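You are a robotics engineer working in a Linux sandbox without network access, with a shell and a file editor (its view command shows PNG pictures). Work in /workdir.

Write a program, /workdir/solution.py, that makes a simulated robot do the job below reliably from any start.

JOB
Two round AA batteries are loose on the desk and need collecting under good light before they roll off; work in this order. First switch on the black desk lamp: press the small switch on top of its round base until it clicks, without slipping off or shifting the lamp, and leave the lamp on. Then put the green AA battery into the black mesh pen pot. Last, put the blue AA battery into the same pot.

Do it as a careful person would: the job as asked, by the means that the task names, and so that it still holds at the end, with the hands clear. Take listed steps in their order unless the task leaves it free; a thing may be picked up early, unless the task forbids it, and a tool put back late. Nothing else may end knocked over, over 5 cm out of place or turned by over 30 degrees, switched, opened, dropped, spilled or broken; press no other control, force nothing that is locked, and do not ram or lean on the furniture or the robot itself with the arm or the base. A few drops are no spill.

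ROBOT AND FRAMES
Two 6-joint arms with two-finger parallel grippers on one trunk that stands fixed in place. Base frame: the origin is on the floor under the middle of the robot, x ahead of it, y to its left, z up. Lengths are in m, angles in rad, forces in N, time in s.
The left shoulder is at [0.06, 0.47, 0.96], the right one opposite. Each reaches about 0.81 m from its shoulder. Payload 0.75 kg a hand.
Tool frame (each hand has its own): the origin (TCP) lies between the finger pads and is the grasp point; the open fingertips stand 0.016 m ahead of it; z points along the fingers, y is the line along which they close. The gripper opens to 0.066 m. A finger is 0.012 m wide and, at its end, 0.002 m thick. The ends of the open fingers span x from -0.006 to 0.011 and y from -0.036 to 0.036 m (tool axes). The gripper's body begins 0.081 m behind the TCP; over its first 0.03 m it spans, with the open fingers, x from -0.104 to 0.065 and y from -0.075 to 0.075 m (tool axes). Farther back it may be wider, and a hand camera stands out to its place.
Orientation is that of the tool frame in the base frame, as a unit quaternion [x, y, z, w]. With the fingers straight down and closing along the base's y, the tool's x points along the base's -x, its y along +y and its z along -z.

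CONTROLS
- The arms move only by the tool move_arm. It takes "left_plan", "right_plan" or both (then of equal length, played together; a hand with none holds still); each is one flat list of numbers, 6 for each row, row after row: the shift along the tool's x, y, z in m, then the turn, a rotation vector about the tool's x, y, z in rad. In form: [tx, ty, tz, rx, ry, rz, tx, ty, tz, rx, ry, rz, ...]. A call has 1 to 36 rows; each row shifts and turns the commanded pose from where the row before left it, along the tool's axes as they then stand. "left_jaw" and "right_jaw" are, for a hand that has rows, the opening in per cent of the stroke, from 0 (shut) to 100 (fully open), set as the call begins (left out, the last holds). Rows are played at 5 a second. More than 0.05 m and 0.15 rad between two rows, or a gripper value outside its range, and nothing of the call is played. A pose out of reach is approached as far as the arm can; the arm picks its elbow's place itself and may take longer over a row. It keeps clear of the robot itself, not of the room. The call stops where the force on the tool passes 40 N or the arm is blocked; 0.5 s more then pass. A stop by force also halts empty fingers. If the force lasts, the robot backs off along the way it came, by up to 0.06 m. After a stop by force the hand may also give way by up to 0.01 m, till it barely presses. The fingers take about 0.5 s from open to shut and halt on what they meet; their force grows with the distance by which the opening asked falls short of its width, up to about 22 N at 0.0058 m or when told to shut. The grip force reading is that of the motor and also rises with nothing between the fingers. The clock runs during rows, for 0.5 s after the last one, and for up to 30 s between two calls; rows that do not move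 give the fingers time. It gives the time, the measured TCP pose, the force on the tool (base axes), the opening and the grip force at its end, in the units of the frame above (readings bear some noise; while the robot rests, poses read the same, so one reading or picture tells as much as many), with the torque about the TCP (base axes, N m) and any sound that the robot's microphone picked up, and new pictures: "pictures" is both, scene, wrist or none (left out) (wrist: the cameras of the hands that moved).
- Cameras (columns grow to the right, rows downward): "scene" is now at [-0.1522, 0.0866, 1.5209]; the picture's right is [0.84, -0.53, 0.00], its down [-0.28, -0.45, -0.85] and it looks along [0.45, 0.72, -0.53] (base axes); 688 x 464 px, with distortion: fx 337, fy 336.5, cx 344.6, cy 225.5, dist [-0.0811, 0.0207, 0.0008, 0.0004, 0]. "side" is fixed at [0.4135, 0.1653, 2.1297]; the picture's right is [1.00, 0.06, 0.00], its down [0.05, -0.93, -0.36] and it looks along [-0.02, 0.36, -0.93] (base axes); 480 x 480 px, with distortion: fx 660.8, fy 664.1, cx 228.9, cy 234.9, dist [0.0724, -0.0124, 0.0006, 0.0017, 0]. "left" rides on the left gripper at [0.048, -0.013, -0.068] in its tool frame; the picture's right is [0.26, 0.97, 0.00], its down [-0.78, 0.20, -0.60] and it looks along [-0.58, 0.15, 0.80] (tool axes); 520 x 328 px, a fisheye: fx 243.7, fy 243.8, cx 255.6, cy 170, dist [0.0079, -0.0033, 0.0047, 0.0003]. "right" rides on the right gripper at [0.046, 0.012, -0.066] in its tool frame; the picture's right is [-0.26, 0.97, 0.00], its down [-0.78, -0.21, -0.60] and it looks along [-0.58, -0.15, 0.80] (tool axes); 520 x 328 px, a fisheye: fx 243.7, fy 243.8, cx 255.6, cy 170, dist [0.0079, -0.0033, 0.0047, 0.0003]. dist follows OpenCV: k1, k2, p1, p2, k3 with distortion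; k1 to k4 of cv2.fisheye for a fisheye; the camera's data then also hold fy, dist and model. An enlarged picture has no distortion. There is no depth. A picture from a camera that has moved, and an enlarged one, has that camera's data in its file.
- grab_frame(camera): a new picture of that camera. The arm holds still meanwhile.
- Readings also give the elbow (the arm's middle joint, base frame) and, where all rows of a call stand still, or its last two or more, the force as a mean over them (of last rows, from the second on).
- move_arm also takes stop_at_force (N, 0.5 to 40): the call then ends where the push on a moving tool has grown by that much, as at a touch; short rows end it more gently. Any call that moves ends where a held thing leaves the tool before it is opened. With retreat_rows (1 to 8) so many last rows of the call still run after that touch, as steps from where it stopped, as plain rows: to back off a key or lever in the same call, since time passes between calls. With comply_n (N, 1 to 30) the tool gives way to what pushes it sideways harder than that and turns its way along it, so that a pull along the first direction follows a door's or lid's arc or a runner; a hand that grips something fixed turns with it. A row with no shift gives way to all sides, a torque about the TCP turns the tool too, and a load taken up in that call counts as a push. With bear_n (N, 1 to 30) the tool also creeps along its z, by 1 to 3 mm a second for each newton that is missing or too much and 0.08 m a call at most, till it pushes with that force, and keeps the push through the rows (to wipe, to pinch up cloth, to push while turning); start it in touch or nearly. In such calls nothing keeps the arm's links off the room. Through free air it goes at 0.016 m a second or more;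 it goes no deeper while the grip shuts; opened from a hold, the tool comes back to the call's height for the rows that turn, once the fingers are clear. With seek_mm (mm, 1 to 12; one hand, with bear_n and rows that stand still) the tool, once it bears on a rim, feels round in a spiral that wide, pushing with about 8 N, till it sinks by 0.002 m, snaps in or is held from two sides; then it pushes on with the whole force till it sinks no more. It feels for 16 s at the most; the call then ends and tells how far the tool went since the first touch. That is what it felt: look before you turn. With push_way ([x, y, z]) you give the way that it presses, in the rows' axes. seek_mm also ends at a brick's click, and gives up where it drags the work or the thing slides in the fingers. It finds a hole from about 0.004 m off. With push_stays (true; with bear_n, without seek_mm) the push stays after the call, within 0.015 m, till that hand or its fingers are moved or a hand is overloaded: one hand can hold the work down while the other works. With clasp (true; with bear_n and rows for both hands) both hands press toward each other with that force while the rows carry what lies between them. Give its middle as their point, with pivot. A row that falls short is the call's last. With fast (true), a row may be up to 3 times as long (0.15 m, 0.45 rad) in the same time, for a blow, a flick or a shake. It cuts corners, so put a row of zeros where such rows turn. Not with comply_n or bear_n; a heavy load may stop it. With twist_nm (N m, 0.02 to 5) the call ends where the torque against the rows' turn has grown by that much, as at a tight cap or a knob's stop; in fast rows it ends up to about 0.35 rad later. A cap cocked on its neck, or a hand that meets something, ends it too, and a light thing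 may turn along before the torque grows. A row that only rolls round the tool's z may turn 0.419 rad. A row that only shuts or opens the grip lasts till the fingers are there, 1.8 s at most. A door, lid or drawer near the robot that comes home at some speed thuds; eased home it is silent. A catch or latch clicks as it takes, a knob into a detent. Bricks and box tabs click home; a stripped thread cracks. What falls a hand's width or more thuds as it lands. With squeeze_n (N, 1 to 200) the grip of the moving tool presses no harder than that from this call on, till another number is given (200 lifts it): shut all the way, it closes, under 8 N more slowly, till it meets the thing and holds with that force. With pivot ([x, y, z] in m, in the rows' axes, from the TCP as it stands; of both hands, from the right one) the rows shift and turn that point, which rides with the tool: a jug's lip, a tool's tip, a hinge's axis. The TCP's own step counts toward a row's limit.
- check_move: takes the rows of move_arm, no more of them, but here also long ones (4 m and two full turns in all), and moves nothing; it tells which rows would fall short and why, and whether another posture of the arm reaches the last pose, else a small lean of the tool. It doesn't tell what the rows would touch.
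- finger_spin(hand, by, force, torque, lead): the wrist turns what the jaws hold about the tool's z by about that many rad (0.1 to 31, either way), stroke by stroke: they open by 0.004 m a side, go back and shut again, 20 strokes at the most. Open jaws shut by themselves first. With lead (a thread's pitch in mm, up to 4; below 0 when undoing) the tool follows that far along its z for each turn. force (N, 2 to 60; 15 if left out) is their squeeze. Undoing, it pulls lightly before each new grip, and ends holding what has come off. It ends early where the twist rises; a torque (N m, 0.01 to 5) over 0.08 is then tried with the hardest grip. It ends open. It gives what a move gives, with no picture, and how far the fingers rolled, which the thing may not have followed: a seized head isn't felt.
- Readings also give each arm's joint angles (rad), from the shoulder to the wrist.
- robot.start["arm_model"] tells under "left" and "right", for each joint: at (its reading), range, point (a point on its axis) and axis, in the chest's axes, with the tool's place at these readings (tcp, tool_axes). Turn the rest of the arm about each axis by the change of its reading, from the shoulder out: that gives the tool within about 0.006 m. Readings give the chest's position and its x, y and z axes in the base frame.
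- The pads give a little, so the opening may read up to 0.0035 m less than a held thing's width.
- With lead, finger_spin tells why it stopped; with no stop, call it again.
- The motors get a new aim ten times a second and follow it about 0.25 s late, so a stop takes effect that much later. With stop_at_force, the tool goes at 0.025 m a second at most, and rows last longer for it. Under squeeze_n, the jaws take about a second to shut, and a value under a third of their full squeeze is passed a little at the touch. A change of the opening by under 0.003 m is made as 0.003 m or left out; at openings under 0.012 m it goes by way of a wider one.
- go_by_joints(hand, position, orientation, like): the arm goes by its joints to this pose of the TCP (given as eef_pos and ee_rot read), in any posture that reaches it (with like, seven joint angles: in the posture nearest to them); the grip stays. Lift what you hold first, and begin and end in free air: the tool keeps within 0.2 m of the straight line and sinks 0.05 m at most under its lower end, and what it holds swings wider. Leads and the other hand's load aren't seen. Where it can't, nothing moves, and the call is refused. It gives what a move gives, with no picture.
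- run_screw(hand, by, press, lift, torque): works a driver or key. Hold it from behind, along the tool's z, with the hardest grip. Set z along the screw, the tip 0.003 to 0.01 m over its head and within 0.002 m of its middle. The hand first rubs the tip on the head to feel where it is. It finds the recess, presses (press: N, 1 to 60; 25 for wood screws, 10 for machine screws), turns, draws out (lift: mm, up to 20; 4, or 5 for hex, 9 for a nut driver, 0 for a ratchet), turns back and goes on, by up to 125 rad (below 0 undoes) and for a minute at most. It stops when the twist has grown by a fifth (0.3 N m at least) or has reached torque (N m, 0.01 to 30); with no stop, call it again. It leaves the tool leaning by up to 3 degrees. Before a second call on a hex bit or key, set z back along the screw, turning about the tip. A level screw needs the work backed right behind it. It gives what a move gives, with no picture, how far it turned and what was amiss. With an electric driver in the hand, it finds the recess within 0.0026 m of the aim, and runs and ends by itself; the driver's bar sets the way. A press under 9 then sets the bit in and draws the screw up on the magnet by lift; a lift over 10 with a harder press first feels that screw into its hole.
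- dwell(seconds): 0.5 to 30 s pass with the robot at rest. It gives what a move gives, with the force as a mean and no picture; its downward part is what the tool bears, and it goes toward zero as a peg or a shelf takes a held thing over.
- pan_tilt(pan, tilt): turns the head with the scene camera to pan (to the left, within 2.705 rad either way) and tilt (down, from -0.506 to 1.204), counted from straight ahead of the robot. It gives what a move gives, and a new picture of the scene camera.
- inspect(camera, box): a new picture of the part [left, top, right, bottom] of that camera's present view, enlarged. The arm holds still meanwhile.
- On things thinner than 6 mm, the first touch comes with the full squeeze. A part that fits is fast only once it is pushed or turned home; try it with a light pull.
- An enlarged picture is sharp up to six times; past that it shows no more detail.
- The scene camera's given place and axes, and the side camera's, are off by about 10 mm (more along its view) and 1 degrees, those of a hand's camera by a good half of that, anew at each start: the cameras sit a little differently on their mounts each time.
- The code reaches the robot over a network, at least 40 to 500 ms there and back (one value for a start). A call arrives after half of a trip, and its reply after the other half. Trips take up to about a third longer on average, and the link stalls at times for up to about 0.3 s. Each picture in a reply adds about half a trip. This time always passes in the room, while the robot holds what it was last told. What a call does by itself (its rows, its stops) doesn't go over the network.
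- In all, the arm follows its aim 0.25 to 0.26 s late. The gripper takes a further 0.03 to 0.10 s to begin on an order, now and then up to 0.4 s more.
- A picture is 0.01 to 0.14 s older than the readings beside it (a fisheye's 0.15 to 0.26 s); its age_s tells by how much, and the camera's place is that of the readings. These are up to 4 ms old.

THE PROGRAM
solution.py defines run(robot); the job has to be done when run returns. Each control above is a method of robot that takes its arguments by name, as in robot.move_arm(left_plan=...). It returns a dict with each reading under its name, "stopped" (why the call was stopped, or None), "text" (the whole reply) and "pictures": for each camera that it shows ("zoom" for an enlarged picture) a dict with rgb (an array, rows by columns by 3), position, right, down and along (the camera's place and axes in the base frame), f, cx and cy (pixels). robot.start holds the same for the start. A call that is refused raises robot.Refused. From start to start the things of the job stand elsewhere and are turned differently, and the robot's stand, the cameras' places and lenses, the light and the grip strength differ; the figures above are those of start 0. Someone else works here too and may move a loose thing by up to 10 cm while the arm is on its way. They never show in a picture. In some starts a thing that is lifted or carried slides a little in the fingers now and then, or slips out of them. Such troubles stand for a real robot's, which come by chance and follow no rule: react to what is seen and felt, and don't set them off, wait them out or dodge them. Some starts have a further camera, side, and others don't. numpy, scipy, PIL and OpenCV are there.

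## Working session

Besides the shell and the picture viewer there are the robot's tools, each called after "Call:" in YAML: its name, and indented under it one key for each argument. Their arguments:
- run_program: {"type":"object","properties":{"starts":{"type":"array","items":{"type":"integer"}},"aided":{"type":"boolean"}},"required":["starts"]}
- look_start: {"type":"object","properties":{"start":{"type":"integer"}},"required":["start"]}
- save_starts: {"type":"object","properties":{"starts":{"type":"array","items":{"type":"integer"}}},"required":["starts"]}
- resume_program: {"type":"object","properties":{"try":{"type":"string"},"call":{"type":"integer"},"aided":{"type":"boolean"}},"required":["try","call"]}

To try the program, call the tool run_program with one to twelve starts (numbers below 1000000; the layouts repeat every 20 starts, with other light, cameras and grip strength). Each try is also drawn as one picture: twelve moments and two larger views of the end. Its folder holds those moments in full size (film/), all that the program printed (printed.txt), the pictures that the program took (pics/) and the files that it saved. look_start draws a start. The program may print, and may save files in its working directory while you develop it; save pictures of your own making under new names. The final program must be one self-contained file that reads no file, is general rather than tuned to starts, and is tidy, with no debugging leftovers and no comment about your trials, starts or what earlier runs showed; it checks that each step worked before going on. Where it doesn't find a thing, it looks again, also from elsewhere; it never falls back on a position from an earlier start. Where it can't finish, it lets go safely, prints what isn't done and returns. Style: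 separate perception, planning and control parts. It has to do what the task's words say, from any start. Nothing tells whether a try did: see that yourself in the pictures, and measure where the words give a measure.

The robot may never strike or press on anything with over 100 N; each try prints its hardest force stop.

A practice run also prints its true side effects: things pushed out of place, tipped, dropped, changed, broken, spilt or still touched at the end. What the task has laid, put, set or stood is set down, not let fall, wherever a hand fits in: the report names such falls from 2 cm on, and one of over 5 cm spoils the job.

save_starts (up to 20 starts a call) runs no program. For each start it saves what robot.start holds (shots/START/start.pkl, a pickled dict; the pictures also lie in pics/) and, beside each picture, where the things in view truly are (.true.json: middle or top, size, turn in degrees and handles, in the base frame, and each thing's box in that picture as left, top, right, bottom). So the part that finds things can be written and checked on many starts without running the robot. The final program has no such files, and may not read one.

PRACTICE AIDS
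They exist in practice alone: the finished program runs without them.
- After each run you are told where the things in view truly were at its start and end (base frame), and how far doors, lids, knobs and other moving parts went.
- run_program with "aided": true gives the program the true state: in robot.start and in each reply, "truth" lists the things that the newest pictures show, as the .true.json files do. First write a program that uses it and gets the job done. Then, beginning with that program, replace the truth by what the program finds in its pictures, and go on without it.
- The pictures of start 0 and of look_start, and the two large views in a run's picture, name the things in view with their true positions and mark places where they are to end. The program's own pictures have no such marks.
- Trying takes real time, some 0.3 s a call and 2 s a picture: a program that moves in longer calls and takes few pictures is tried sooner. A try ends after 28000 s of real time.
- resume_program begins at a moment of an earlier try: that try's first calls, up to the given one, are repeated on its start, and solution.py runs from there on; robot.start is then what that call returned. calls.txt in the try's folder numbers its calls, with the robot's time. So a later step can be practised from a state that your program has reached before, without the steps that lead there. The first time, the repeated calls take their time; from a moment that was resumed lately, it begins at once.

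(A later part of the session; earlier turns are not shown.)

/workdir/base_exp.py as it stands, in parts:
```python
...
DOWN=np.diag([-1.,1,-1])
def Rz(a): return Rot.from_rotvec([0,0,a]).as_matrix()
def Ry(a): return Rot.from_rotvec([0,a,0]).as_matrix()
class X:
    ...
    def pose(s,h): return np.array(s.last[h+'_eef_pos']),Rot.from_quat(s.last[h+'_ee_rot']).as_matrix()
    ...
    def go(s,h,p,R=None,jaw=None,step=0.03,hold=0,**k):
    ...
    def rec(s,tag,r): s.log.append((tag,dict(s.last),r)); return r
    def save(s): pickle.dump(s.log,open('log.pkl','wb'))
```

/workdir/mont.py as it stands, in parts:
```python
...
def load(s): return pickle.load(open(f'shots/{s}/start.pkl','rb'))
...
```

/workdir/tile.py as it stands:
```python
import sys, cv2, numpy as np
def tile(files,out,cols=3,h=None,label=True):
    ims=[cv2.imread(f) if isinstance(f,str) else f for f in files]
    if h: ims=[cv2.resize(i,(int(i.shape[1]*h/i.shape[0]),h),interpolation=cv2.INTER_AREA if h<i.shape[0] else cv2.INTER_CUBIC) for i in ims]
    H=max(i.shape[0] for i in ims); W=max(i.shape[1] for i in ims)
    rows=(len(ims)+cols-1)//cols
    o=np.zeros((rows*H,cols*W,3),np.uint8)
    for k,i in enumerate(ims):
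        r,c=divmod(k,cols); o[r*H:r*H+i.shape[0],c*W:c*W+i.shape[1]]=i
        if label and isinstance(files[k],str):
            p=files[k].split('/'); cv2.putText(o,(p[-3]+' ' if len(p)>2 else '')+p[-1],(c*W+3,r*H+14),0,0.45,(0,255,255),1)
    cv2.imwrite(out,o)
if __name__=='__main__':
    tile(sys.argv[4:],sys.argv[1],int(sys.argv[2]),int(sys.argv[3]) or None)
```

```bash
cd /workdir; grep -E "^(left|right) cmd" runs/005_start1/printed.txt; ls runs/005_start1/pics/*.png; python3 tile.py /tmp/t.png 3 0 $(ls runs/005_start1/pics/*.png | tail -n +5)
```

```text
right cmd [ 0.2647 -0.2041  1.0447] err mm [ 3.   1.6 -3. ] rot deg [-0.8   0.8   0.11] F [10.1, 11.2, 5.1] w 0.066 None t 1.4
right cmd [ 0.2647 -0.2041  1.0447] err mm [ 1.7  1.6 -3.6] rot deg [-0.8   0.8   0.11] F [10.1, 12.3, 5.1] w 0.066 None t 2.2
right cmd [ 0.2647 -0.2041  1.0447] err mm [ 1.6  1.5 -3.6] rot deg [-0.8   0.8   0.11] F [9.2, 11.1, 3.9] w 0.066 None t 3.0
right cmd [ 0.2647 -0.2041  1.0447] err mm [ 1.5  1.5 -3.6] rot deg [-0.8   0.8   0.11] F [9.8, 10.6, 4.4] w 0.066 None t 3.8
right cmd [ 0.24 -0.47  1.08] err mm [2.1 2.2 0.8] rot deg [ 0.69 -0.11  0.  ] F [10.0, 0.0, 2.6] w 0.066 None t 6.2
left cmd [0.28 0.47 1.08] err mm [-0.3  0.8 -2.7] rot deg [-0.92  0.92 -0.11] F [10.7, 0.0, 8.6] w 0.066 None t 9.4
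left cmd [0.33 0.1  0.95] err mm [1.8 5.3 3.5] rot deg [-0.46  0.11  0.  ] F [-9.5, 14.9, -4.6] w 0.066 None t 14.5
left cmd [0.335 0.1   0.95 ] err mm [-0.3  1.9  2.9] rot deg [-0.46  0.11  0.11] F [-10.8, 13.7, -3.6] w 0.066 None t 15.4
left cmd [0.34 0.1  0.95] err mm [-1.4  2.   2.8] rot deg [-0.46  0.11  0.11] F [-11.6, 14.4, -4.9] w 0.066 None t 16.2
left cmd [0.335 0.1   0.95 ] err mm [2.8 1.2 2.8] rot deg [-0.46  0.11  0.  ] F [3.4, -3.2, 3.8] w 0.066 None t 17.0
left cmd [0.33 0.1  0.95] err mm [ 2.5  1.  -0.9] rot deg [0.   0.34 0.  ] F [7.8, -9.4, 3.6] w 0.066 None t 17.8
left cmd [0.33  0.105 0.95 ] err mm [-0.3 -0.8 -6.8] rot deg [0.57 0.92 0.  ] F [10.7, -14.6, 1.4] w 0.066 None t 18.6
left cmd [0.33 0.11 0.95] err mm [-0.1 -1.2 -8.7] rot deg [0.92 1.15 0.11] F [11.5, -17.3, 1.1] w 0.066 None t 19.4
left cmd [0.33  0.105 0.95 ] err mm [ 0.5  2.5 -7.1] rot deg [0.69 0.92 0.11] F [-3.6, 5.8, -6.6] w 0.066 None t 20.2
left cmd [0.33 0.1  0.95] err mm [ 1.   3.1 -1.8] rot deg [0.11 0.46 0.  ] F [-7.6, 10.1, -6.5] w 0.066 None t 21.0
left cmd [0.33  0.1   0.955] err mm [ 1.   1.7 -2.1] rot deg [0.   0.34 0.  ] F [-6.4, 9.8, -6.2] w 0.066 None t 21.8
left cmd [0.33 0.1  0.96] err mm [ 0.3  1.8 -4.2] rot deg [0.34 0.57 0.  ] F [-6.0, 7.7, -6.9] w 0.066 None t 22.6
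left cmd [0.33  0.1   0.955] err mm [0.8 1.1 1. ] rot deg [0.11 0.46 0.  ] F [2.1, -2.3, 1.9] w 0.066 None t 23.4
left cmd [0.33 0.1  0.95] err mm [ 1.9 -0.2  4.2] rot deg [-0.34  0.23  0.  ] F [5.0, -6.5, 5.9] w 0.066 None t 24.2
left cmd [0.33 0.1  0.95] err mm [1.3 0.1 2.3] rot deg [-0.11 -0.11  0.  ] F [5.1, -4.7, 3.9] w 0.0 None t 28.6
left cmd [0.33 0.1  0.95] err mm [ 0.9  0.1 -0.3] rot deg [-0.24 -0.08  0.32] F [5.2, -8.4, 4.9] w 0.015 None t 33.0
runs/005_start1/pics/000_left.png
runs/005_start1/pics/000_right.png
runs/005_start1/pics/000_scene.png
runs/005_start1/pics/000_side.png
runs/005_start1/pics/008_scene.png
runs/005_start1/pics/009_zoom.png
runs/005_start1/pics/010_zoom.png
runs/005_start1/pics/011_left.png
runs/005_start1/pics/028_left.png
runs/005_start1/pics/029_zoom.png
runs/005_start1/pics/030_left.png
runs/005_start1/pics/032_zoom.png
```

View /tmp/t.png

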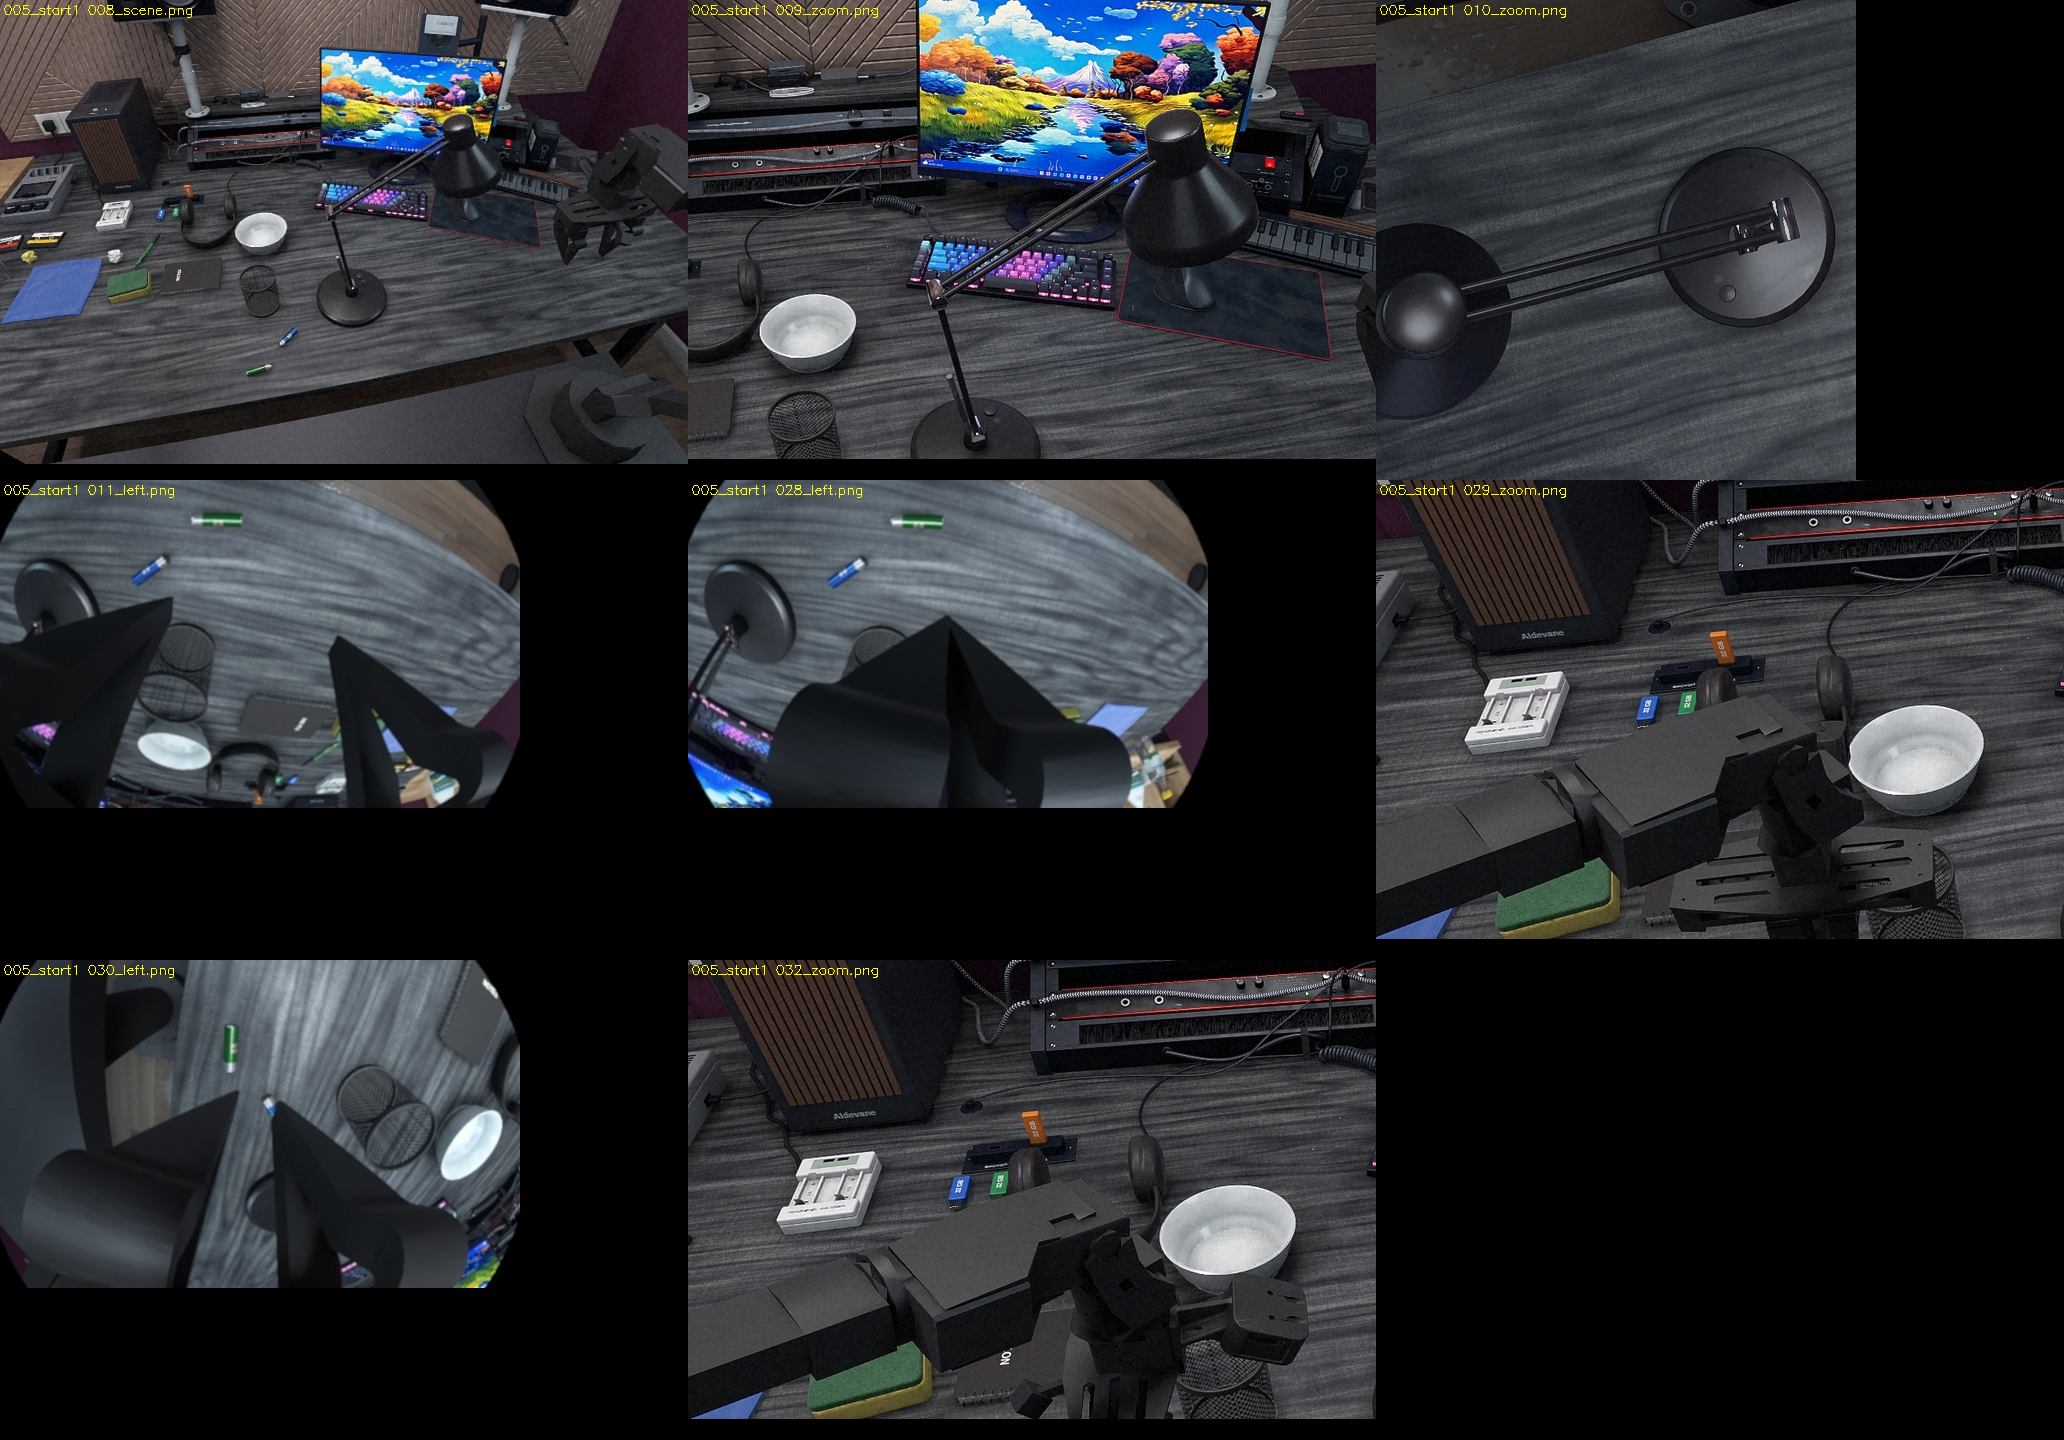

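```bash
cd /workdir; cat > geo.py <<'E'
import json, numpy as np, cv2
from scipy.spatial.transform import Rotation as Rot
np.set_printoptions(precision=4,suppress=True,linewidth=200)
class Cam:
    def __init__(s,d):
        if isinstance(d,str):
            s.rgb=cv2.imread(d+'.png')[...,::-1].copy(); d=json.load(open(d+'.json'))
        else: s.rgb=d.get('rgb')
        s.p=np.array(d['position'],float); R=np.array([d['right'],d['down'],d['along']],float).T
        u,_,v=np.linalg.svd(R); s.R=u@v
        s.K=np.array([[d['f'],0,d['cx']],[0,d.get('fy',d['f']),d['cy']],[0,0,1.]]); s.dist=np.array(d.get('dist',[0]*5),float); s.fish=d.get('model')=='fisheye'
    def proj(s,P):
        Q=(np.atleast_2d(P)-s.p)@s.R
        if s.fish:
            r=np.hypot(Q[:,0],Q[:,1]); th=np.arctan2(r,Q[:,2]); k=s.dist
            td=th*(1+k[0]*th**2+k[1]*th**4+k[2]*th**6+k[3]*th**8)
            xy=Q[:,:2]*(td/np.maximum(r,1e-9))[:,None]
            return xy*[s.K[0,0],s.K[1,1]]+s.K[:2,2]
        return cv2.projectPoints(Q,np.zeros(3),np.zeros(3),s.K,s.dist)[0][:,0]
    def ray(s,uv):
        uv=np.atleast_2d(np.array(uv,float))[:,None]
        n=(cv2.fisheye.undistortPoints(uv,s.K,s.dist) if s.fish else cv2.undistortPoints(uv,s.K,s.dist))[:,0]
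        d=np.c_[n,np.ones(len(n))]@s.R.T
        return d/np.linalg.norm(d,axis=1,keepdims=True)
    def hit(s,uv,ax,val):
        d=s.ray(uv); return s.p+d*((val-s.p[ax])/d[:,ax])[:,None]
E
cat > g1.py <<'E'
from geo import *
c=Cam('runs/005_start1/pics/009_zoom')
sw=np.array([0.517,-0.177,0.785])
print(c.proj(sw))
# correct by rotation so the switch matches
d0=c.ray([302,411])[0]; d1=(sw-c.p)/np.linalg.norm(sw-c.p)
c.R=Rot.from_rotvec(np.cross(d0,d1)).as_matrix()@c.R
for n,uv in dict(pivot=(289,432),elbow=(248,294),rodend=(466,157),captop=(485,124),spring=(261,377),shadeL=(436,222),shadeR=(570,222),capL=(459,130),capR=(511,135),neckL=(457,165),neckR=(512,168)).items(): print(n,c.hit(uv,0,0.47))
c=Cam('runs/005_start1/pics/010_zoom')
d0=c.ray([351,293])[0]; d1=(sw-c.p)/np.linalg.norm(sw-c.p)
c.R=Rot.from_rotvec(np.cross(d0,d1)).as_matrix()@c.R
print('base',c.hit([(283,237),(459,237),(371,148),(371,327)],2,0.77))
print('btn',c.hit([(343,293),(359.5,293)],2,0.785))
print('elbow',c.hit([(403,199),(412,238)],2,0.97))
print('rods',c.hit([(100,287),(105,311)],2,1.17))
print('shade',c.hit([(20,223),(20,417),(135,320)],2,1.08))
print('cap',c.hit([(4,313),(90,313),(46,272),(46,357)],2,1.2))
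im=cv2.imread('runs/005_start1/pics/009_zoom.png'); cv2.imwrite('/tmp/t.png',cv2.resize((255*(im/255.)**0.6).astype('u1'),None,fx=2,fy=2,interpolation=cv2.INTER_CUBIC))
E
python3 g1.py
```

```text
[[295.8805 400.2327]]
pivot [[ 0.47   -0.1487  0.8021]]
elbow [[ 0.47   -0.1022  1.0374]]
rodend [[ 0.47   -0.3245  1.1745]]
captop [[ 0.47   -0.3378  1.2078]]
spring [[ 0.47   -0.1139  0.9097]]
shadeL [[ 0.47   -0.3042  1.1016]]
shadeR [[ 0.47   -0.4629  1.0811]]
capL [[ 0.47   -0.312   1.2042]]
capR [[ 0.47   -0.3677  1.1935]]
neckL [[ 0.47   -0.3164  1.1666]]
neckR [[ 0.47   -0.3772  1.1566]]
base [[ 0.4496 -0.228   0.77  ]
 [ 0.4937 -0.0656  0.77  ]
 [ 0.3896 -0.1256  0.77  ]
 [ 0.5526 -0.1678  0.77  ]]
btn [[ 0.515  -0.1842  0.785 ]
 [ 0.5191 -0.1693  0.785 ]]
elbow [[ 0.4523 -0.1027  0.97  ]
 [ 0.4843 -0.1036  0.97  ]]
rods [[ 0.4628 -0.3035  1.17  ]
 [ 0.4787 -0.3036  1.17  ]]
shade [[ 0.4002 -0.373   1.08  ]
 [ 0.5331 -0.4007  1.08  ]
 [ 0.4891 -0.3074  1.08  ]]
cap [[ 0.4637 -0.3576  1.2   ]
 [ 0.4779 -0.3052  1.2   ]
 [ 0.4458 -0.3268  1.2   ]
 [ 0.4969 -0.3376  1.2   ]]
```

View /tmp/t.png

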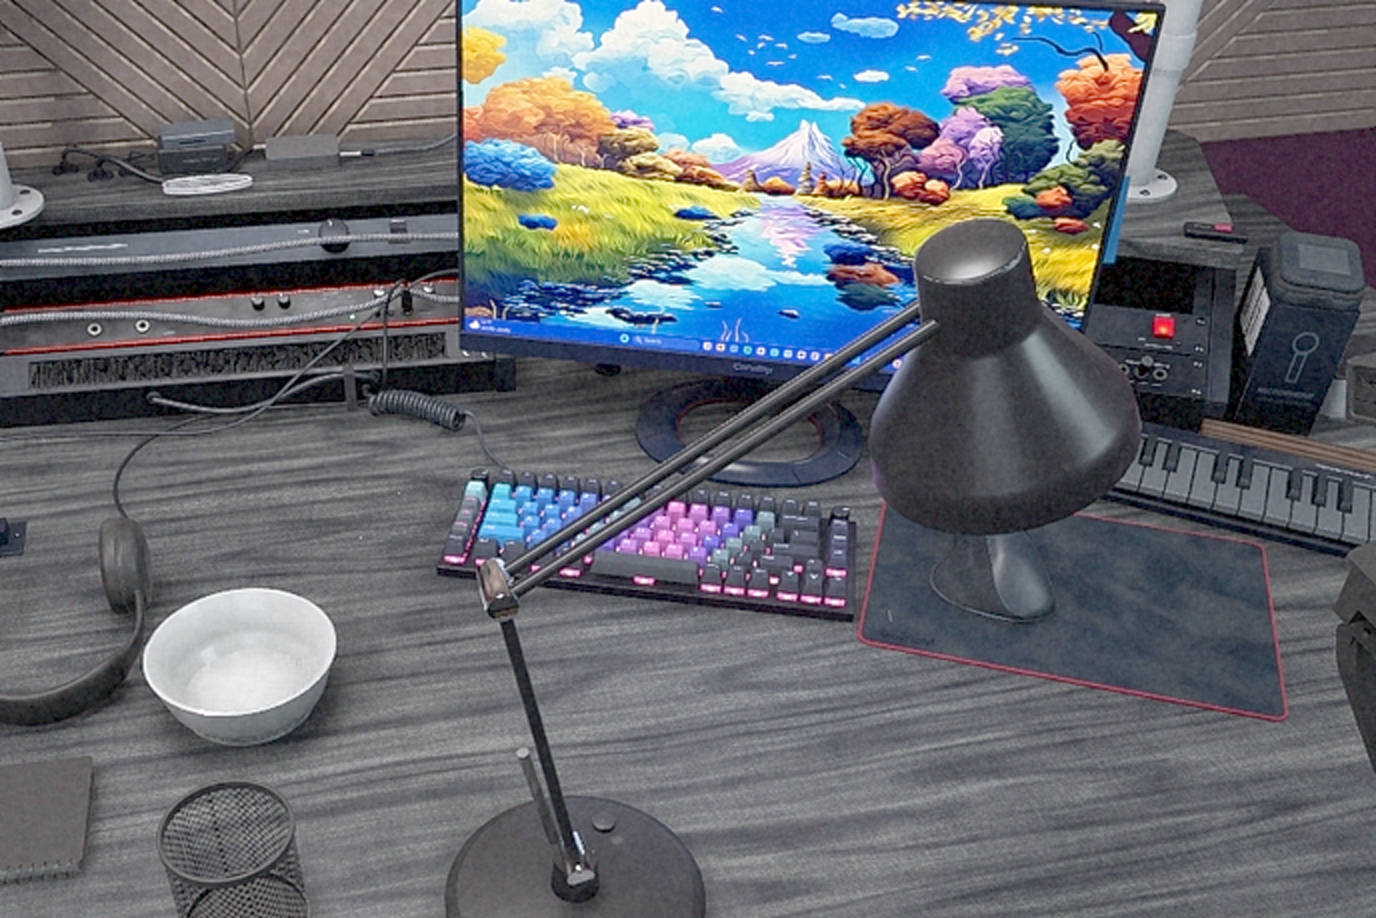

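```bash
cd /workdir; cat base_exp.py > solution.py; cat >> solution.py <<'E'
def zoom_at(x,robot,cam,P,half):
    d=np.array(P)-cam['position']; z=d@cam['along']
    u=cam['cx']+cam['f']*(d@cam['right'])/z; v=cam['cy']+cam['f']*(d@cam['down'])/z; w=cam['f']*half/z
    x.rec('z',robot.inspect(camera='scene',box=[int(u-w*1.48),int(v-w),int(u+w*1.48),int(v+w)]))
def run(robot):
    x=X(robot)
    p,R=x.pose('right')
    r=x.go('right',p+[-0.1,0,0.0],DOWN)
    x.go('right',[0.24,-0.47,1.08],DOWN)
    x.go('left',[0.3,0.2,1.15],DOWN)
    r=robot.pan_tilt(pan=0.2,tilt=0.5); cam=r['pictures']['scene']
    P=np.array([0.35,0.05,1.25])
    v=cam['position']-P; v/=np.linalg.norm(v)
    z=np.cross(v,[0,0,1.]); z/=np.linalg.norm(z); z*=-np.sign(z[1])
    R=np.c_[v,np.cross(z,v),z]
    x.go('left',P,R,jaw=22,hold=3,pictures='wrist')
    zoom_at(x,robot,cam,P-z*0.04,0.085)
    zoom_at(x,robot,cam,P-z*0.12,0.14)
    x.go('left',P,R,jaw=100,hold=3,pictures='wrist')
    zoom_at(x,robot,cam,P-z*0.04,0.085)
    R2=R@Rz(np.pi/2)
    if R2[2,0]>0: R2=R@Rz(-np.pi/2)
    x.go('left',P,R2,jaw=0,hold=3,pictures='wrist')
    zoom_at(x,robot,cam,P-z*0.04,0.085)
    zoom_at(x,robot,cam,P-z*0.12,0.14)
    x.rec('z',robot.inspect(camera='left',box=[200,80,320,200]))
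    x.save()
E
```

```text
(no output)
```

Call:
run_program:
  starts: [1]
  aided: true

```text
start 1: the program ran to its end; ended at 18 s after 13 calls; force stops 0; side effects: none; picture: runs/006_start1/film.png
truly, at the start (base frame, m): desk lamp switch middle [0.517, -0.177, 0.782], slid to -0.0 (shut 0.0, open 0.002); rechargeable cell middle [0.32, 0.079, 0.767], turned 99.0 degrees; pen pot middle [0.493, 0.063, 0.809], turned -119.0 degrees; rechargeable cell middle [0.386, 0.014, 0.767], turned -48.0 degrees; desk lamp middle [0.47, -0.249, 0.988], turned 0.0 degrees
truly, at the end (base frame, m): desk lamp switch middle [0.517, -0.177, 0.782], slid to -0.0 (shut 0.0, open 0.002); rechargeable cell middle [0.32, 0.079, 0.767], turned 99.0 degrees; pen pot middle [0.493, 0.063, 0.809], turned -119.0 degrees; rechargeable cell middle [0.386, 0.014, 0.767], turned -48.0 degrees; desk lamp middle [0.47, -0.249, 0.988], turned 0.0 degrees
truly, parts that move: desk lamp switch slides from 0 (shut) to 2 (open) mm: -0 at the start, -0 to -0 on the way, -0 at the end
right cmd [ 0.2647 -0.2041  1.0447] err mm [ 3.3  1.5 -3. ] rot deg [-0.8   0.8   0.11] F [10.0, 11.3, 5.1] w 0.066 None t 1.4
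right cmd [ 0.24 -0.47  1.08] err mm [ 2.6  0.6 -1.9] rot deg [ 0.57 -0.23  0.  ] F [10.5, 1.3, 5.1] w 0.066 None t 3.8
left cmd [0.3  0.2  1.15] err mm [ 1.5 -4.3 -5.8] rot deg [0.23 0.34 0.  ] F [10.3, -13.8, 9.3] w 0.066 None t 5.4
left cmd [0.35 0.05 1.25] err mm [1.2 2.7 1.9] rot deg [-0.08  0.01 -0.05] F [4.8, -2.9, 4.4] w 0.0147 None t 10.9
left cmd [0.35 0.05 1.25] err mm [1.2 2.6 1.5] rot deg [-0.08  0.01 -0.05] F [2.7, -1.9, 3.3] w 0.066 None t 13.1
left cmd [0.35 0.05 1.25] err mm [1.  1.9 1.2] rot deg [-0.16  0.42  0.04] F [2.6, -2.6, 2.9] w 0.0 None t 17.3
```

```bash
cd /workdir; ls runs/006_start1/pics/*.png; cat > gam.py <<'E'
import sys, cv2, numpy as np
from tile import tile
fs=sys.argv[4:]
ims=[]
for f in fs:
    im=cv2.imread(f); im=(255*(im/255.)**0.55).astype('u1'); p=f.split('/'); cv2.putText(im,' '.join(p[-3::2]),(3,14),0,0.45,(0,255,255),1); ims.append(im)
tile(ims,sys.argv[1],int(sys.argv[2]),int(sys.argv[3]) or None)
E
python3 gam.py /tmp/t.png 3 0 $(ls runs/006_start1/pics/*zoom.png)
```

```text
runs/006_start1/pics/000_left.png
runs/006_start1/pics/000_right.png
runs/006_start1/pics/000_scene.png
runs/006_start1/pics/000_side.png
runs/006_start1/pics/005_scene.png
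runs/006_start1/pics/006_left.png
runs/006_start1/pics/007_zoom.png
runs/006_start1/pics/008_zoom.png
runs/006_start1/pics/009_left.png
runs/006_start1/pics/011_zoom.png
runs/006_start1/pics/012_left.png
runs/006_start1/pics/013_zoom.png
runs/006_start1/pics/014_zoom.png
runs/006_start1/pics/015_zoom.png
```

View /tmp/t.png

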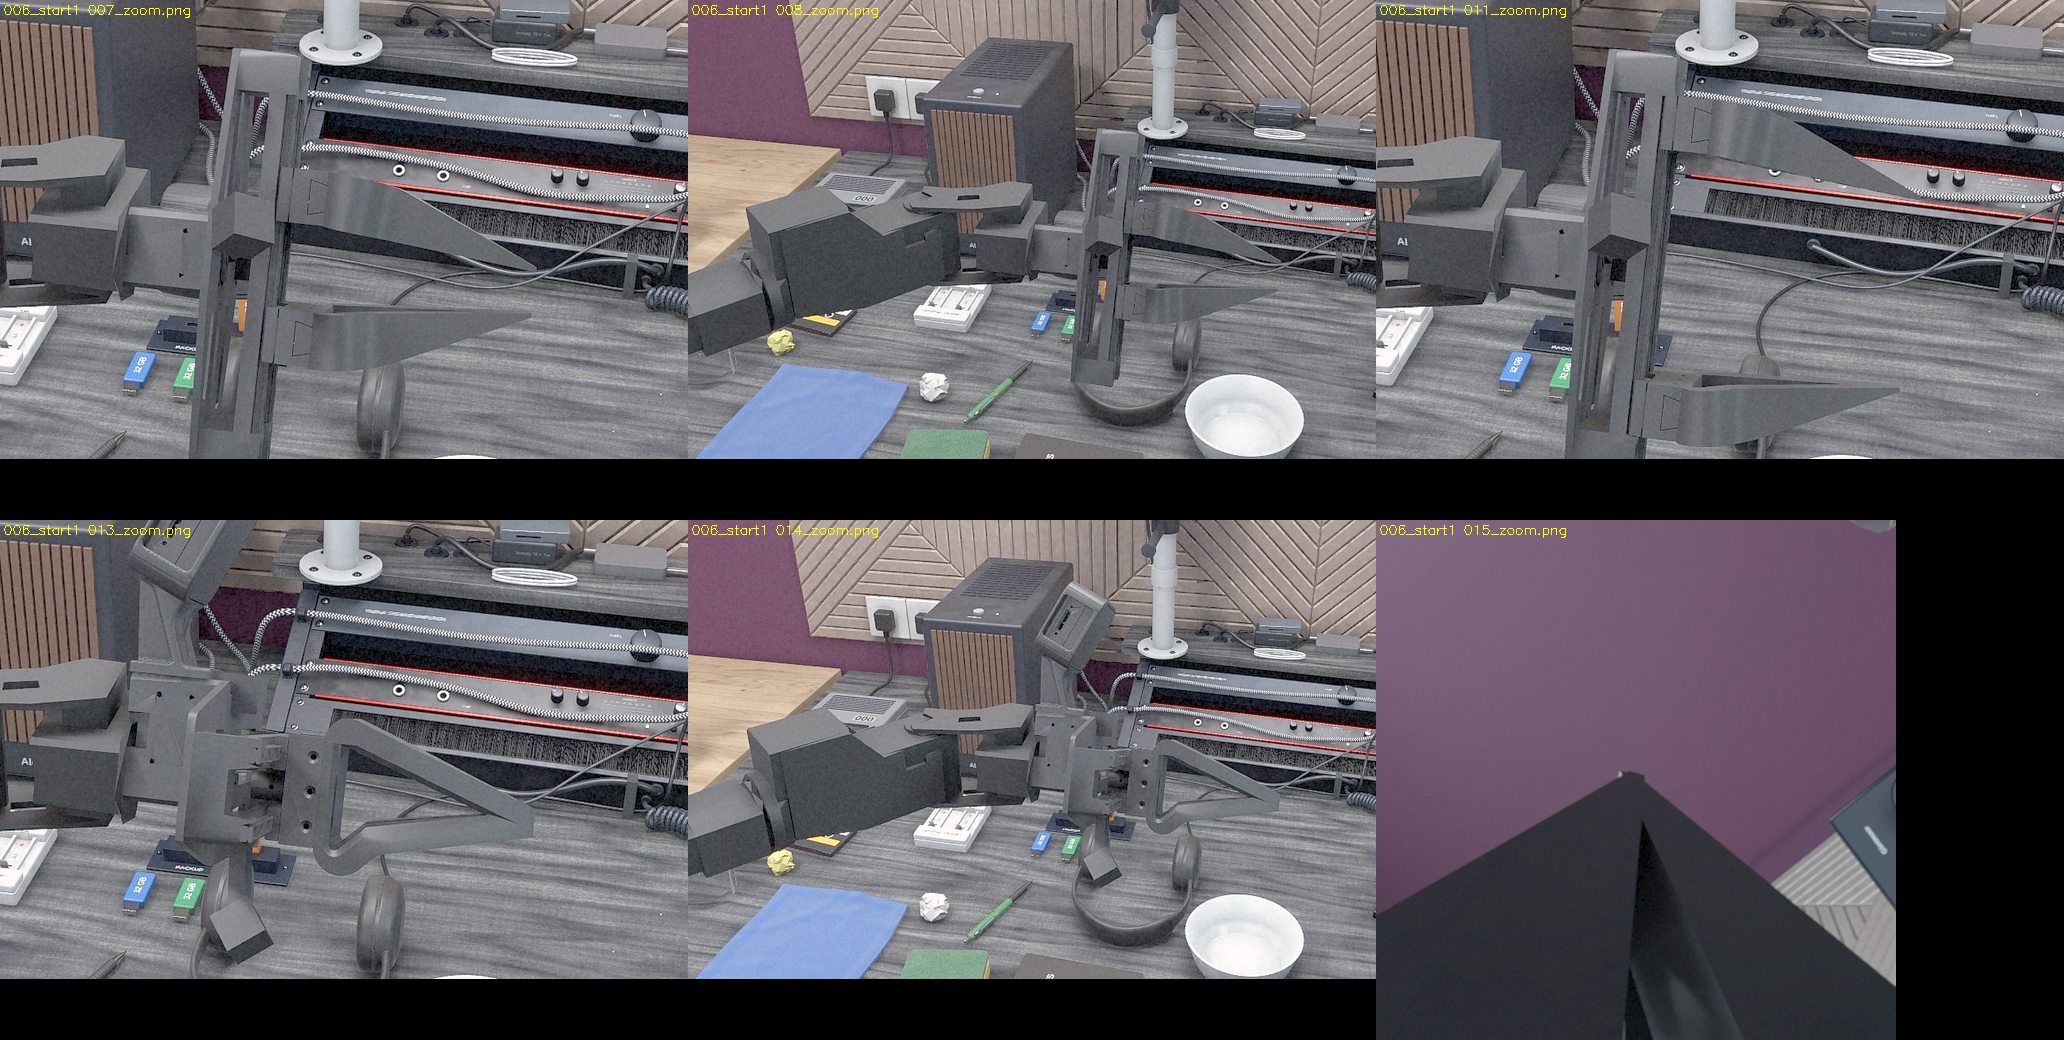

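```bash
cd /workdir; cat > g2.py <<'E'
from geo import *
import pickle
for s in range(0,24):
    d=pickle.load(open(f'shots/{s}/start.pkl','rb'))
    line=f'{s:2d} '
    for cam in ['scene','left','right']:
        c=Cam(d['pictures'][cam]); t=json.load(open(f'shots/{s}/pics/000_{cam}.true.json'))
        line+=' | '+cam
        for th in t['things']:
            if th['name'].startswith('rech') and 'box' in th:
                b=th['box']; uv=[(b[0]+b[2])/2,(b[1]+b[3])/2]
                P=c.hit(uv,2,0.767)[0]-th['centre']
                line+=f' ({P[0]*1000:4.0f},{P[1]*1000:4.0f})'
    print(line)
c=Cam('runs/005_start1/pics/011_left'); print(c.hit([(217,40),(151,90)],2,0.767))
c=Cam('runs/005_start1/pics/030_left'); print(c.hit([(231,89)],2,0.767))
E
python3 g2.py
```

```text
 0  | scene ( -16,  24) ( -17,  19) | left (  13, -56) (   8, -33) | right
 1  | scene ( -15,  -5) ( -11,  -6) | left (  -8, -13) (  -5, -14) | right ( -18,  35) ( -16,  22)
 2  | scene (  -5, -15) (  -7, -20) | left (   7,  -9) (   7, -10) | right (   4,  17) ( -14,  13)
 3  | scene (   2,  20) (  -0,  19) | left (   9,  15) (  10,  12) | right (   3,  16)
 4  | scene ( -17,   2) ( -18,   4) | left ( -11,  -5) ( -19,  -6) | right (   1,  27) (  -0,  16)
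 5  | scene (  -3,   2) (  -7,   6) | left ( -22,  -1) ( -19,  -0) | right ( -23,  -2) ( -18,  -4)
 6  | scene (  16, -13) (  16, -15) | left ( -11,  -7) (  -2,  -9) | right (  10,  13) (  16,  10)
 7  | scene (  15,   9) (  15,   7) | left ( -22,   6) ( -18,   7) | right ( -10,  -8) (  -9,  -5)
 8  | scene (  -3,  -2) (  -7,   2) | left (   5, -14) (   2, -13) | right (  -4,  13) (  -3,   4)
 9  | scene ( -14, -10) ( -15, -10) | left (  -3,  21) (  -3,  17) | right (  13,   2) (  13,  -3)
10  | scene (   4,   4) (   5,   3) | left (  -7,  -4) (  -5,  -5) | right (   3,   4) (  -3,  -1)
11  | scene (   1,  14) (   2,  15) | left (   8, -22) (   8, -17) | right (  14, -10) (  19,  -6)
12  | scene (  20,  11) (  18,  12) | left (   6,  20) (  -6,  36) | right (  -0,  32) ( -18,  24)
13  | scene ( -11,  19) ( -12,  15) | left ( -12,  -5) (   7, -12) | right (  27, -34) (  20, -25)
14  | scene (  16,  11) (  17,  13) | left (   4,  22) (   2,  19) | right (  12, -42) (  10, -52)
15  | scene (  -1,   4) (  -2,   4) | left (  -9,   8) ( -15,  10) | right (  -4, -15) (  -5, -16)
16  | scene ( -13,  11) ( -11,  13) | left (  -6, -11) (   2, -18) | right ( -21,  15) ( -10,   7)
17  | scene ( -10,  -7) ( -11,  -8) | left (  10,   8) (   9,   3) | right (  -1,  -4)
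18  | scene (   3,  11) (   2,   7) | left (  -9, -16) (  -2, -21) | right (  15, -13) (  17, -11)
19  | scene ( -14, -22) ( -12, -22) | left (  -3,  -8) (  -3,  -9) | right (  -1,   3) (  -8,   5)
20  | scene (  27,  17) (  27,  10) | left (   8, -61) (  -2, -37) | right (  31, -11)
21  | scene (  11, -13) (  11, -14) | left ( -15,  -9) ( -12, -10) | right ( -21,   3) ( -24,  -3)
22  | scene (  -3,  -5) (  -1,  -0) | left (  11,   5) (   8,  -3) | right (  -5,   0) ( -17,   2)
23  | scene (  15,   9) (  13,  10) | left (   3,   3) (   3,   2) | right (   4,  -6)
[[ 0.318   0.0605  0.767 ]
 [ 0.3869 -0.0041  0.767 ]]
[[0.3124 0.0639 0.767 ]]
```

```bash
cd /workdir; cat >> base_exp.py <<'E'
def lean(az,tilt,roll=0.):
    return Rz(az)@Ry(-tilt)@DOWN@Rz(roll)
def settle(x,h,p,R,n=3,**k):
    p=np.array(p,float)
    x.go(h,p,R,**k)
    for i in range(n):
        e=p-x.pose(h)[0]
        if np.linalg.norm(e)<0.001: break
        x.go(h,x.cmd[h][0]+0.8*e,R)
def zoom_hand(x,h,P,half=60):
    r=x.r.grab_frame(camera=h); cam=r['pictures'][h]; x.rec('f',r)
    d=np.array(P)-cam['position']; q=np.array([d@cam['right'],d@cam['down'],d@cam['along']])
    th=np.arctan2(np.hypot(q[0],q[1]),q[2]); u,v=np.array([cam['cx'],cam['cy']])+cam['f']*th*q[:2]/np.hypot(q[0],q[1])
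    x.rec('z',x.r.inspect(camera=h,box=[int(max(0,u-half)),int(max(0,v-half)),int(min(520,u+half)),int(min(328,v+half))]))
E
cat base_exp.py > solution.py; cat >> solution.py <<'E'
def run(robot):
    x=X(robot); T=robot.start['truth']
    sw=np.array([t for t in T if 'switch' in t['name']][0]['handles'][0]); pot=np.array([t for t in T if 'pot' in t['name']][0]['centre'])
    cells=[t for t in T if 'cell' in t['name']]
    p,R=x.pose('right')
    x.go('right',p+[-0.1,0,0.0],DOWN)
    x.go('left',[0.28,0.4,1.08],DOWN)
    R=lean(np.radians(45),np.radians(28))
    tip=R@[0.0025,0,0.016]
    x.go('right',[0.33,-0.3,0.9],R,jaw=0)
    x.rec('p',robot.pan_tilt(pan=-0.1,tilt=0.8))
    settle(x,'right',sw-tip+[-0.05,-0.05,0.06],R); zoom_hand(x,'right',sw,110)
    settle(x,'right',sw-tip+[0,0,0.04],R); zoom_hand(x,'right',sw,90)
    settle(x,'right',sw-tip+[0,0,0.015],R); zoom_hand(x,'right',sw,60)
    x.rec('z',robot.inspect(camera='scene',box=[330,150,480,290]))
    for i in range(12):
        r=x.go('right',x.cmd['right'][0]+[0,0,-0.003],R)
        print({k:v for k,v in r.items() if k not in('truth','pictures','text') and not k.startswith(('left','right','chest','head'))})
        if 'click' in r['text']: print(r['text']); break
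    zoom_hand(x,'right',sw,60)
    r=x.go('right',sw-tip+[0,0,0.04],R,pictures='scene'); print(r['text'][-300:])
    x.go('right',[0.33,-0.3,0.9],R)
    x.go('right',[0.24,-0.47,1.05],DOWN,pictures='scene')
    for c,depth in zip(cells,(0.02,-0.03)):
        P=np.array(c['centre']); yaw=np.radians(c['yaw']); rad=np.arctan2(P[1]-0.47,P[0]-0.06)
        yaw=rad+(yaw-rad+np.pi/2)%np.pi-np.pi/2
        R=lean(yaw,0.)
        settle(x,'left',P+[0,0,0.12],R,jaw=70); zoom_hand(x,'left',P,90)
        settle(x,'left',P+[0,0,0.045],R); zoom_hand(x,'left',P,90)
        r=x.go('left',P+[0,0,-0.005],R,stop_at_force=6); print(r['text'][-300:])
        x.cmd['left']=(x.pose('left')[0],R)
        r=x.go('left',x.cmd['left'][0],R); 
        r=x.go('left',x.cmd['left'][0]+[0,0,0.002],R,jaw=0,hold=4); print(r['left_grasp_force']); zoom_hand(x,'left',P,90)
        x.go('left',P+[0,0,0.16],R)
        R=lean(np.arctan2(pot[1]-0.47,pot[0]-0.06),np.radians(15)); tip=R@[0.0025,0,0.016]
        settle(x,'left',pot+[0,0,0.049+0.04]-tip,R); zoom_hand(x,'left',pot+[0,0,0.049],130)
        settle(x,'left',pot+[0,0,0.049-depth]-tip,R); x.rec('z',robot.inspect(camera='scene',box=[230,160,380,300]))
        r=x.go('left',x.cmd['left'][0],R,jaw=32,hold=4); print(r['text'][-300:])
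        x.go('left',pot+[0,0,0.049+0.06]-tip,R); zoom_hand(x,'left',pot,110)
    x.go('left',[0.28,0.4,1.08],DOWN)
    x.rec('z',robot.inspect(camera='scene',box=[230,160,380,300]))
    x.save()
E
```

```text
(no output)
```

Call:
run_program:
  starts: [1]
  aided: true

```text
start 1: the program ran to its end; ended at 89 s after 102 calls; force stops 0; side effects: none; picture: runs/007_start1/film.png
truly, at the start (base frame, m): desk lamp switch middle [0.517, -0.177, 0.782], slid to -0.0 (shut 0.0, open 0.002); rechargeable cell middle [0.32, 0.079, 0.767], turned 99.0 degrees; pen pot middle [0.493, 0.063, 0.809], turned -119.0 degrees; rechargeable cell middle [0.386, 0.014, 0.767], turned -48.0 degrees; desk lamp middle [0.47, -0.249, 0.988], turned 0.0 degrees
truly, at the end (base frame, m): desk lamp switch middle [0.517, -0.177, 0.782], slid to -0.0 (shut 0.0, open 0.002); rechargeable cell middle [0.49, 0.052, 0.771], turned 133.0 degrees; pen pot middle [0.493, 0.063, 0.809], turned -119.0 degrees; rechargeable cell middle [0.505, 0.077, 0.771], turned -41.0 degrees; desk lamp middle [0.47, -0.249, 0.988], turned 0.0 degrees; sponge middle [0.6, 0.39, 0.776]
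truly, parts that move: desk lamp switch slides from 0 (shut) to 2 (open) mm: -0 at the start, -0 to 0.2 on the way, -0 at the end; right key slides from 0 (shut) to 4 (open) mm: -0 at the start, -0 to -0 on the way, -0 at the end; down key slides from 0 (shut) to 4 (open) mm: -0 at the start, -0 to -0 on the way, -0 at the end; left key slides from 0 (shut) to 4 (open) mm: -0 at the start, -0 to -0 on the way, -0 at the end; right control key slides from 0 (shut) to 4 (open) mm: -0 at the start, -0 to -0 on the way, -0 at the end; fn key slides from 0 (shut) to 4 (open) mm: -0 at the start, -0 to -0 on the way, -0 at the end; menu key slides from 0 (shut) to 4 (open) mm: -0 at the start, -0 to -0 on the way, -0 at the end; up key slides from 0 (shut) to 4 (open) mm: -0 at the start, -0 to -0 on the way, -0 at the end
 row 2 (left hand): the force on the tool changed by as much as was asked; the commanded pose now lies on the row's line, as far along as the tool got t 70.0
]
chest position: [-0.0002, 0.0001, 0.9601]
chest axes: [[1.0, 0.0, 0.0], [0.0, 1.0, 0.0], [0.0, 0.0, 1.0]]
head pan, tilt: [-0.099, 0.801]
stopped in row 2 (left hand): the force on the tool changed by as much as was asked; the commanded pose now lies on the row's line, as far along as the tool got
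left cmd [0.3866 0.0138 0.778 ] err mm [0.1 0.  0.1] rot deg [-0.7  -0.44 -0.01] F [-5.6, 6.8, 0.0] w 0.046 None t 70.8
left cmd [0.3866 0.0138 0.78  ] err mm [-0.8  0.  -1.2] rot deg [-0.6  -0.23 -0.01] F [1.0, -0.7, 0.5] w 0.013 None t 72.4
32.9
left cmd [0.386 0.014 0.927] err mm [ -2.3   3.6 -18.6] rot deg [ 0.74  0.55 -0.01] F [-1.3, 0.6, -7.5] w 0.013 None t 74.3
left cmd [0.4917 0.0642 0.9141] err mm [ -3.6   1.3 -15.5] rot deg [0.36 0.9  0.03] F [21.0, -21.0, -0.4] w 0.013 None t 75.9
left cmd [0.4947 0.0631 0.9265] err mm [ -5.2   2.4 -18.5] rot deg [0.2  0.84 0.13] F [-2.9, 2.4, -9.7] w 0.013 None t 76.7
left cmd [0.4964 0.0621 0.9314] err mm [ -5.1   2.3 -13.8] rot deg [0.01 0.67 0.12] F [-5.2, 4.7, -7.9] w 0.013 None t 77.5
left cmd [0.4968 0.0619 0.9286] err mm [ -5.2   2.7 -10.3] rot deg [-0.03  0.56  0.13] F [-4.3, 2.4, -5.5] w 0.013 None t 78.3
left cmd [0.4917 0.0642 0.9041] err mm [-2.3  2.4 -8.8] rot deg [-0.03  0.56  0.13] F [18.1, -16.9, 0.1] w 0.013 None t 79.4
left cmd [0.4936 0.0622 0.9111] err mm [ -3.6   3.3 -10.3] rot deg [-0.06  0.44 -0.01] F [-7.5, 6.6, -6.9] w 0.013 None t 80.2
left cmd [0.495  0.0612 0.9138] err mm [-3.5  2.7 -6.5] rot deg [-0.3   0.16 -0.01] F [-9.5, 9.9, -6.3] w 0.013 None t 81.0
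left cmd [0.4952 0.0614 0.9112] err mm [-3.5  2.4 -3.6] rot deg [-0.3   0.16 -0.01] F [-9.5, 9.0, -3.7] w 0.013 None t 81.8
left cmd [0.4952 0.0614 0.9112] err mm [-2.6  2.  -3.4] rot deg [-0.65 -0.08  0.04] F [10.7, -10.1, 1.8] w 0.021 None t 83.8
-0.009, -0.6, 0.0, 2.152, 0.019, 1.597, -0.01]
right_elbow: [-0.0598, -0.4691, 1.2409]
left joints allow a turn about the tool's z of: [2.967, -2.967]
chest position: [-0.0002, 0.0001, 0.9601]
chest axes: [[1.0, 0.0, 0.0], [0.0, 1.0, 0.0], [0.0, 0.0, 1.0]]
head pan, tilt: [-0.099, 0.801]
heard: thud
left cmd [0.4917 0.0642 0.9341] err mm [ -3.9   3.5 -16.9] rot deg [0.36 0.9  0.03] F [-1.5, 2.4, -9.1] w 0.021 None t 84.7
left cmd [0.28 0.4  1.08] err mm [-3.2  3.6 -6.8] rot deg [-1.49 -0.8   0.  ] F [10.3, -4.2, 4.6] w 0.021 None t 88.6
```

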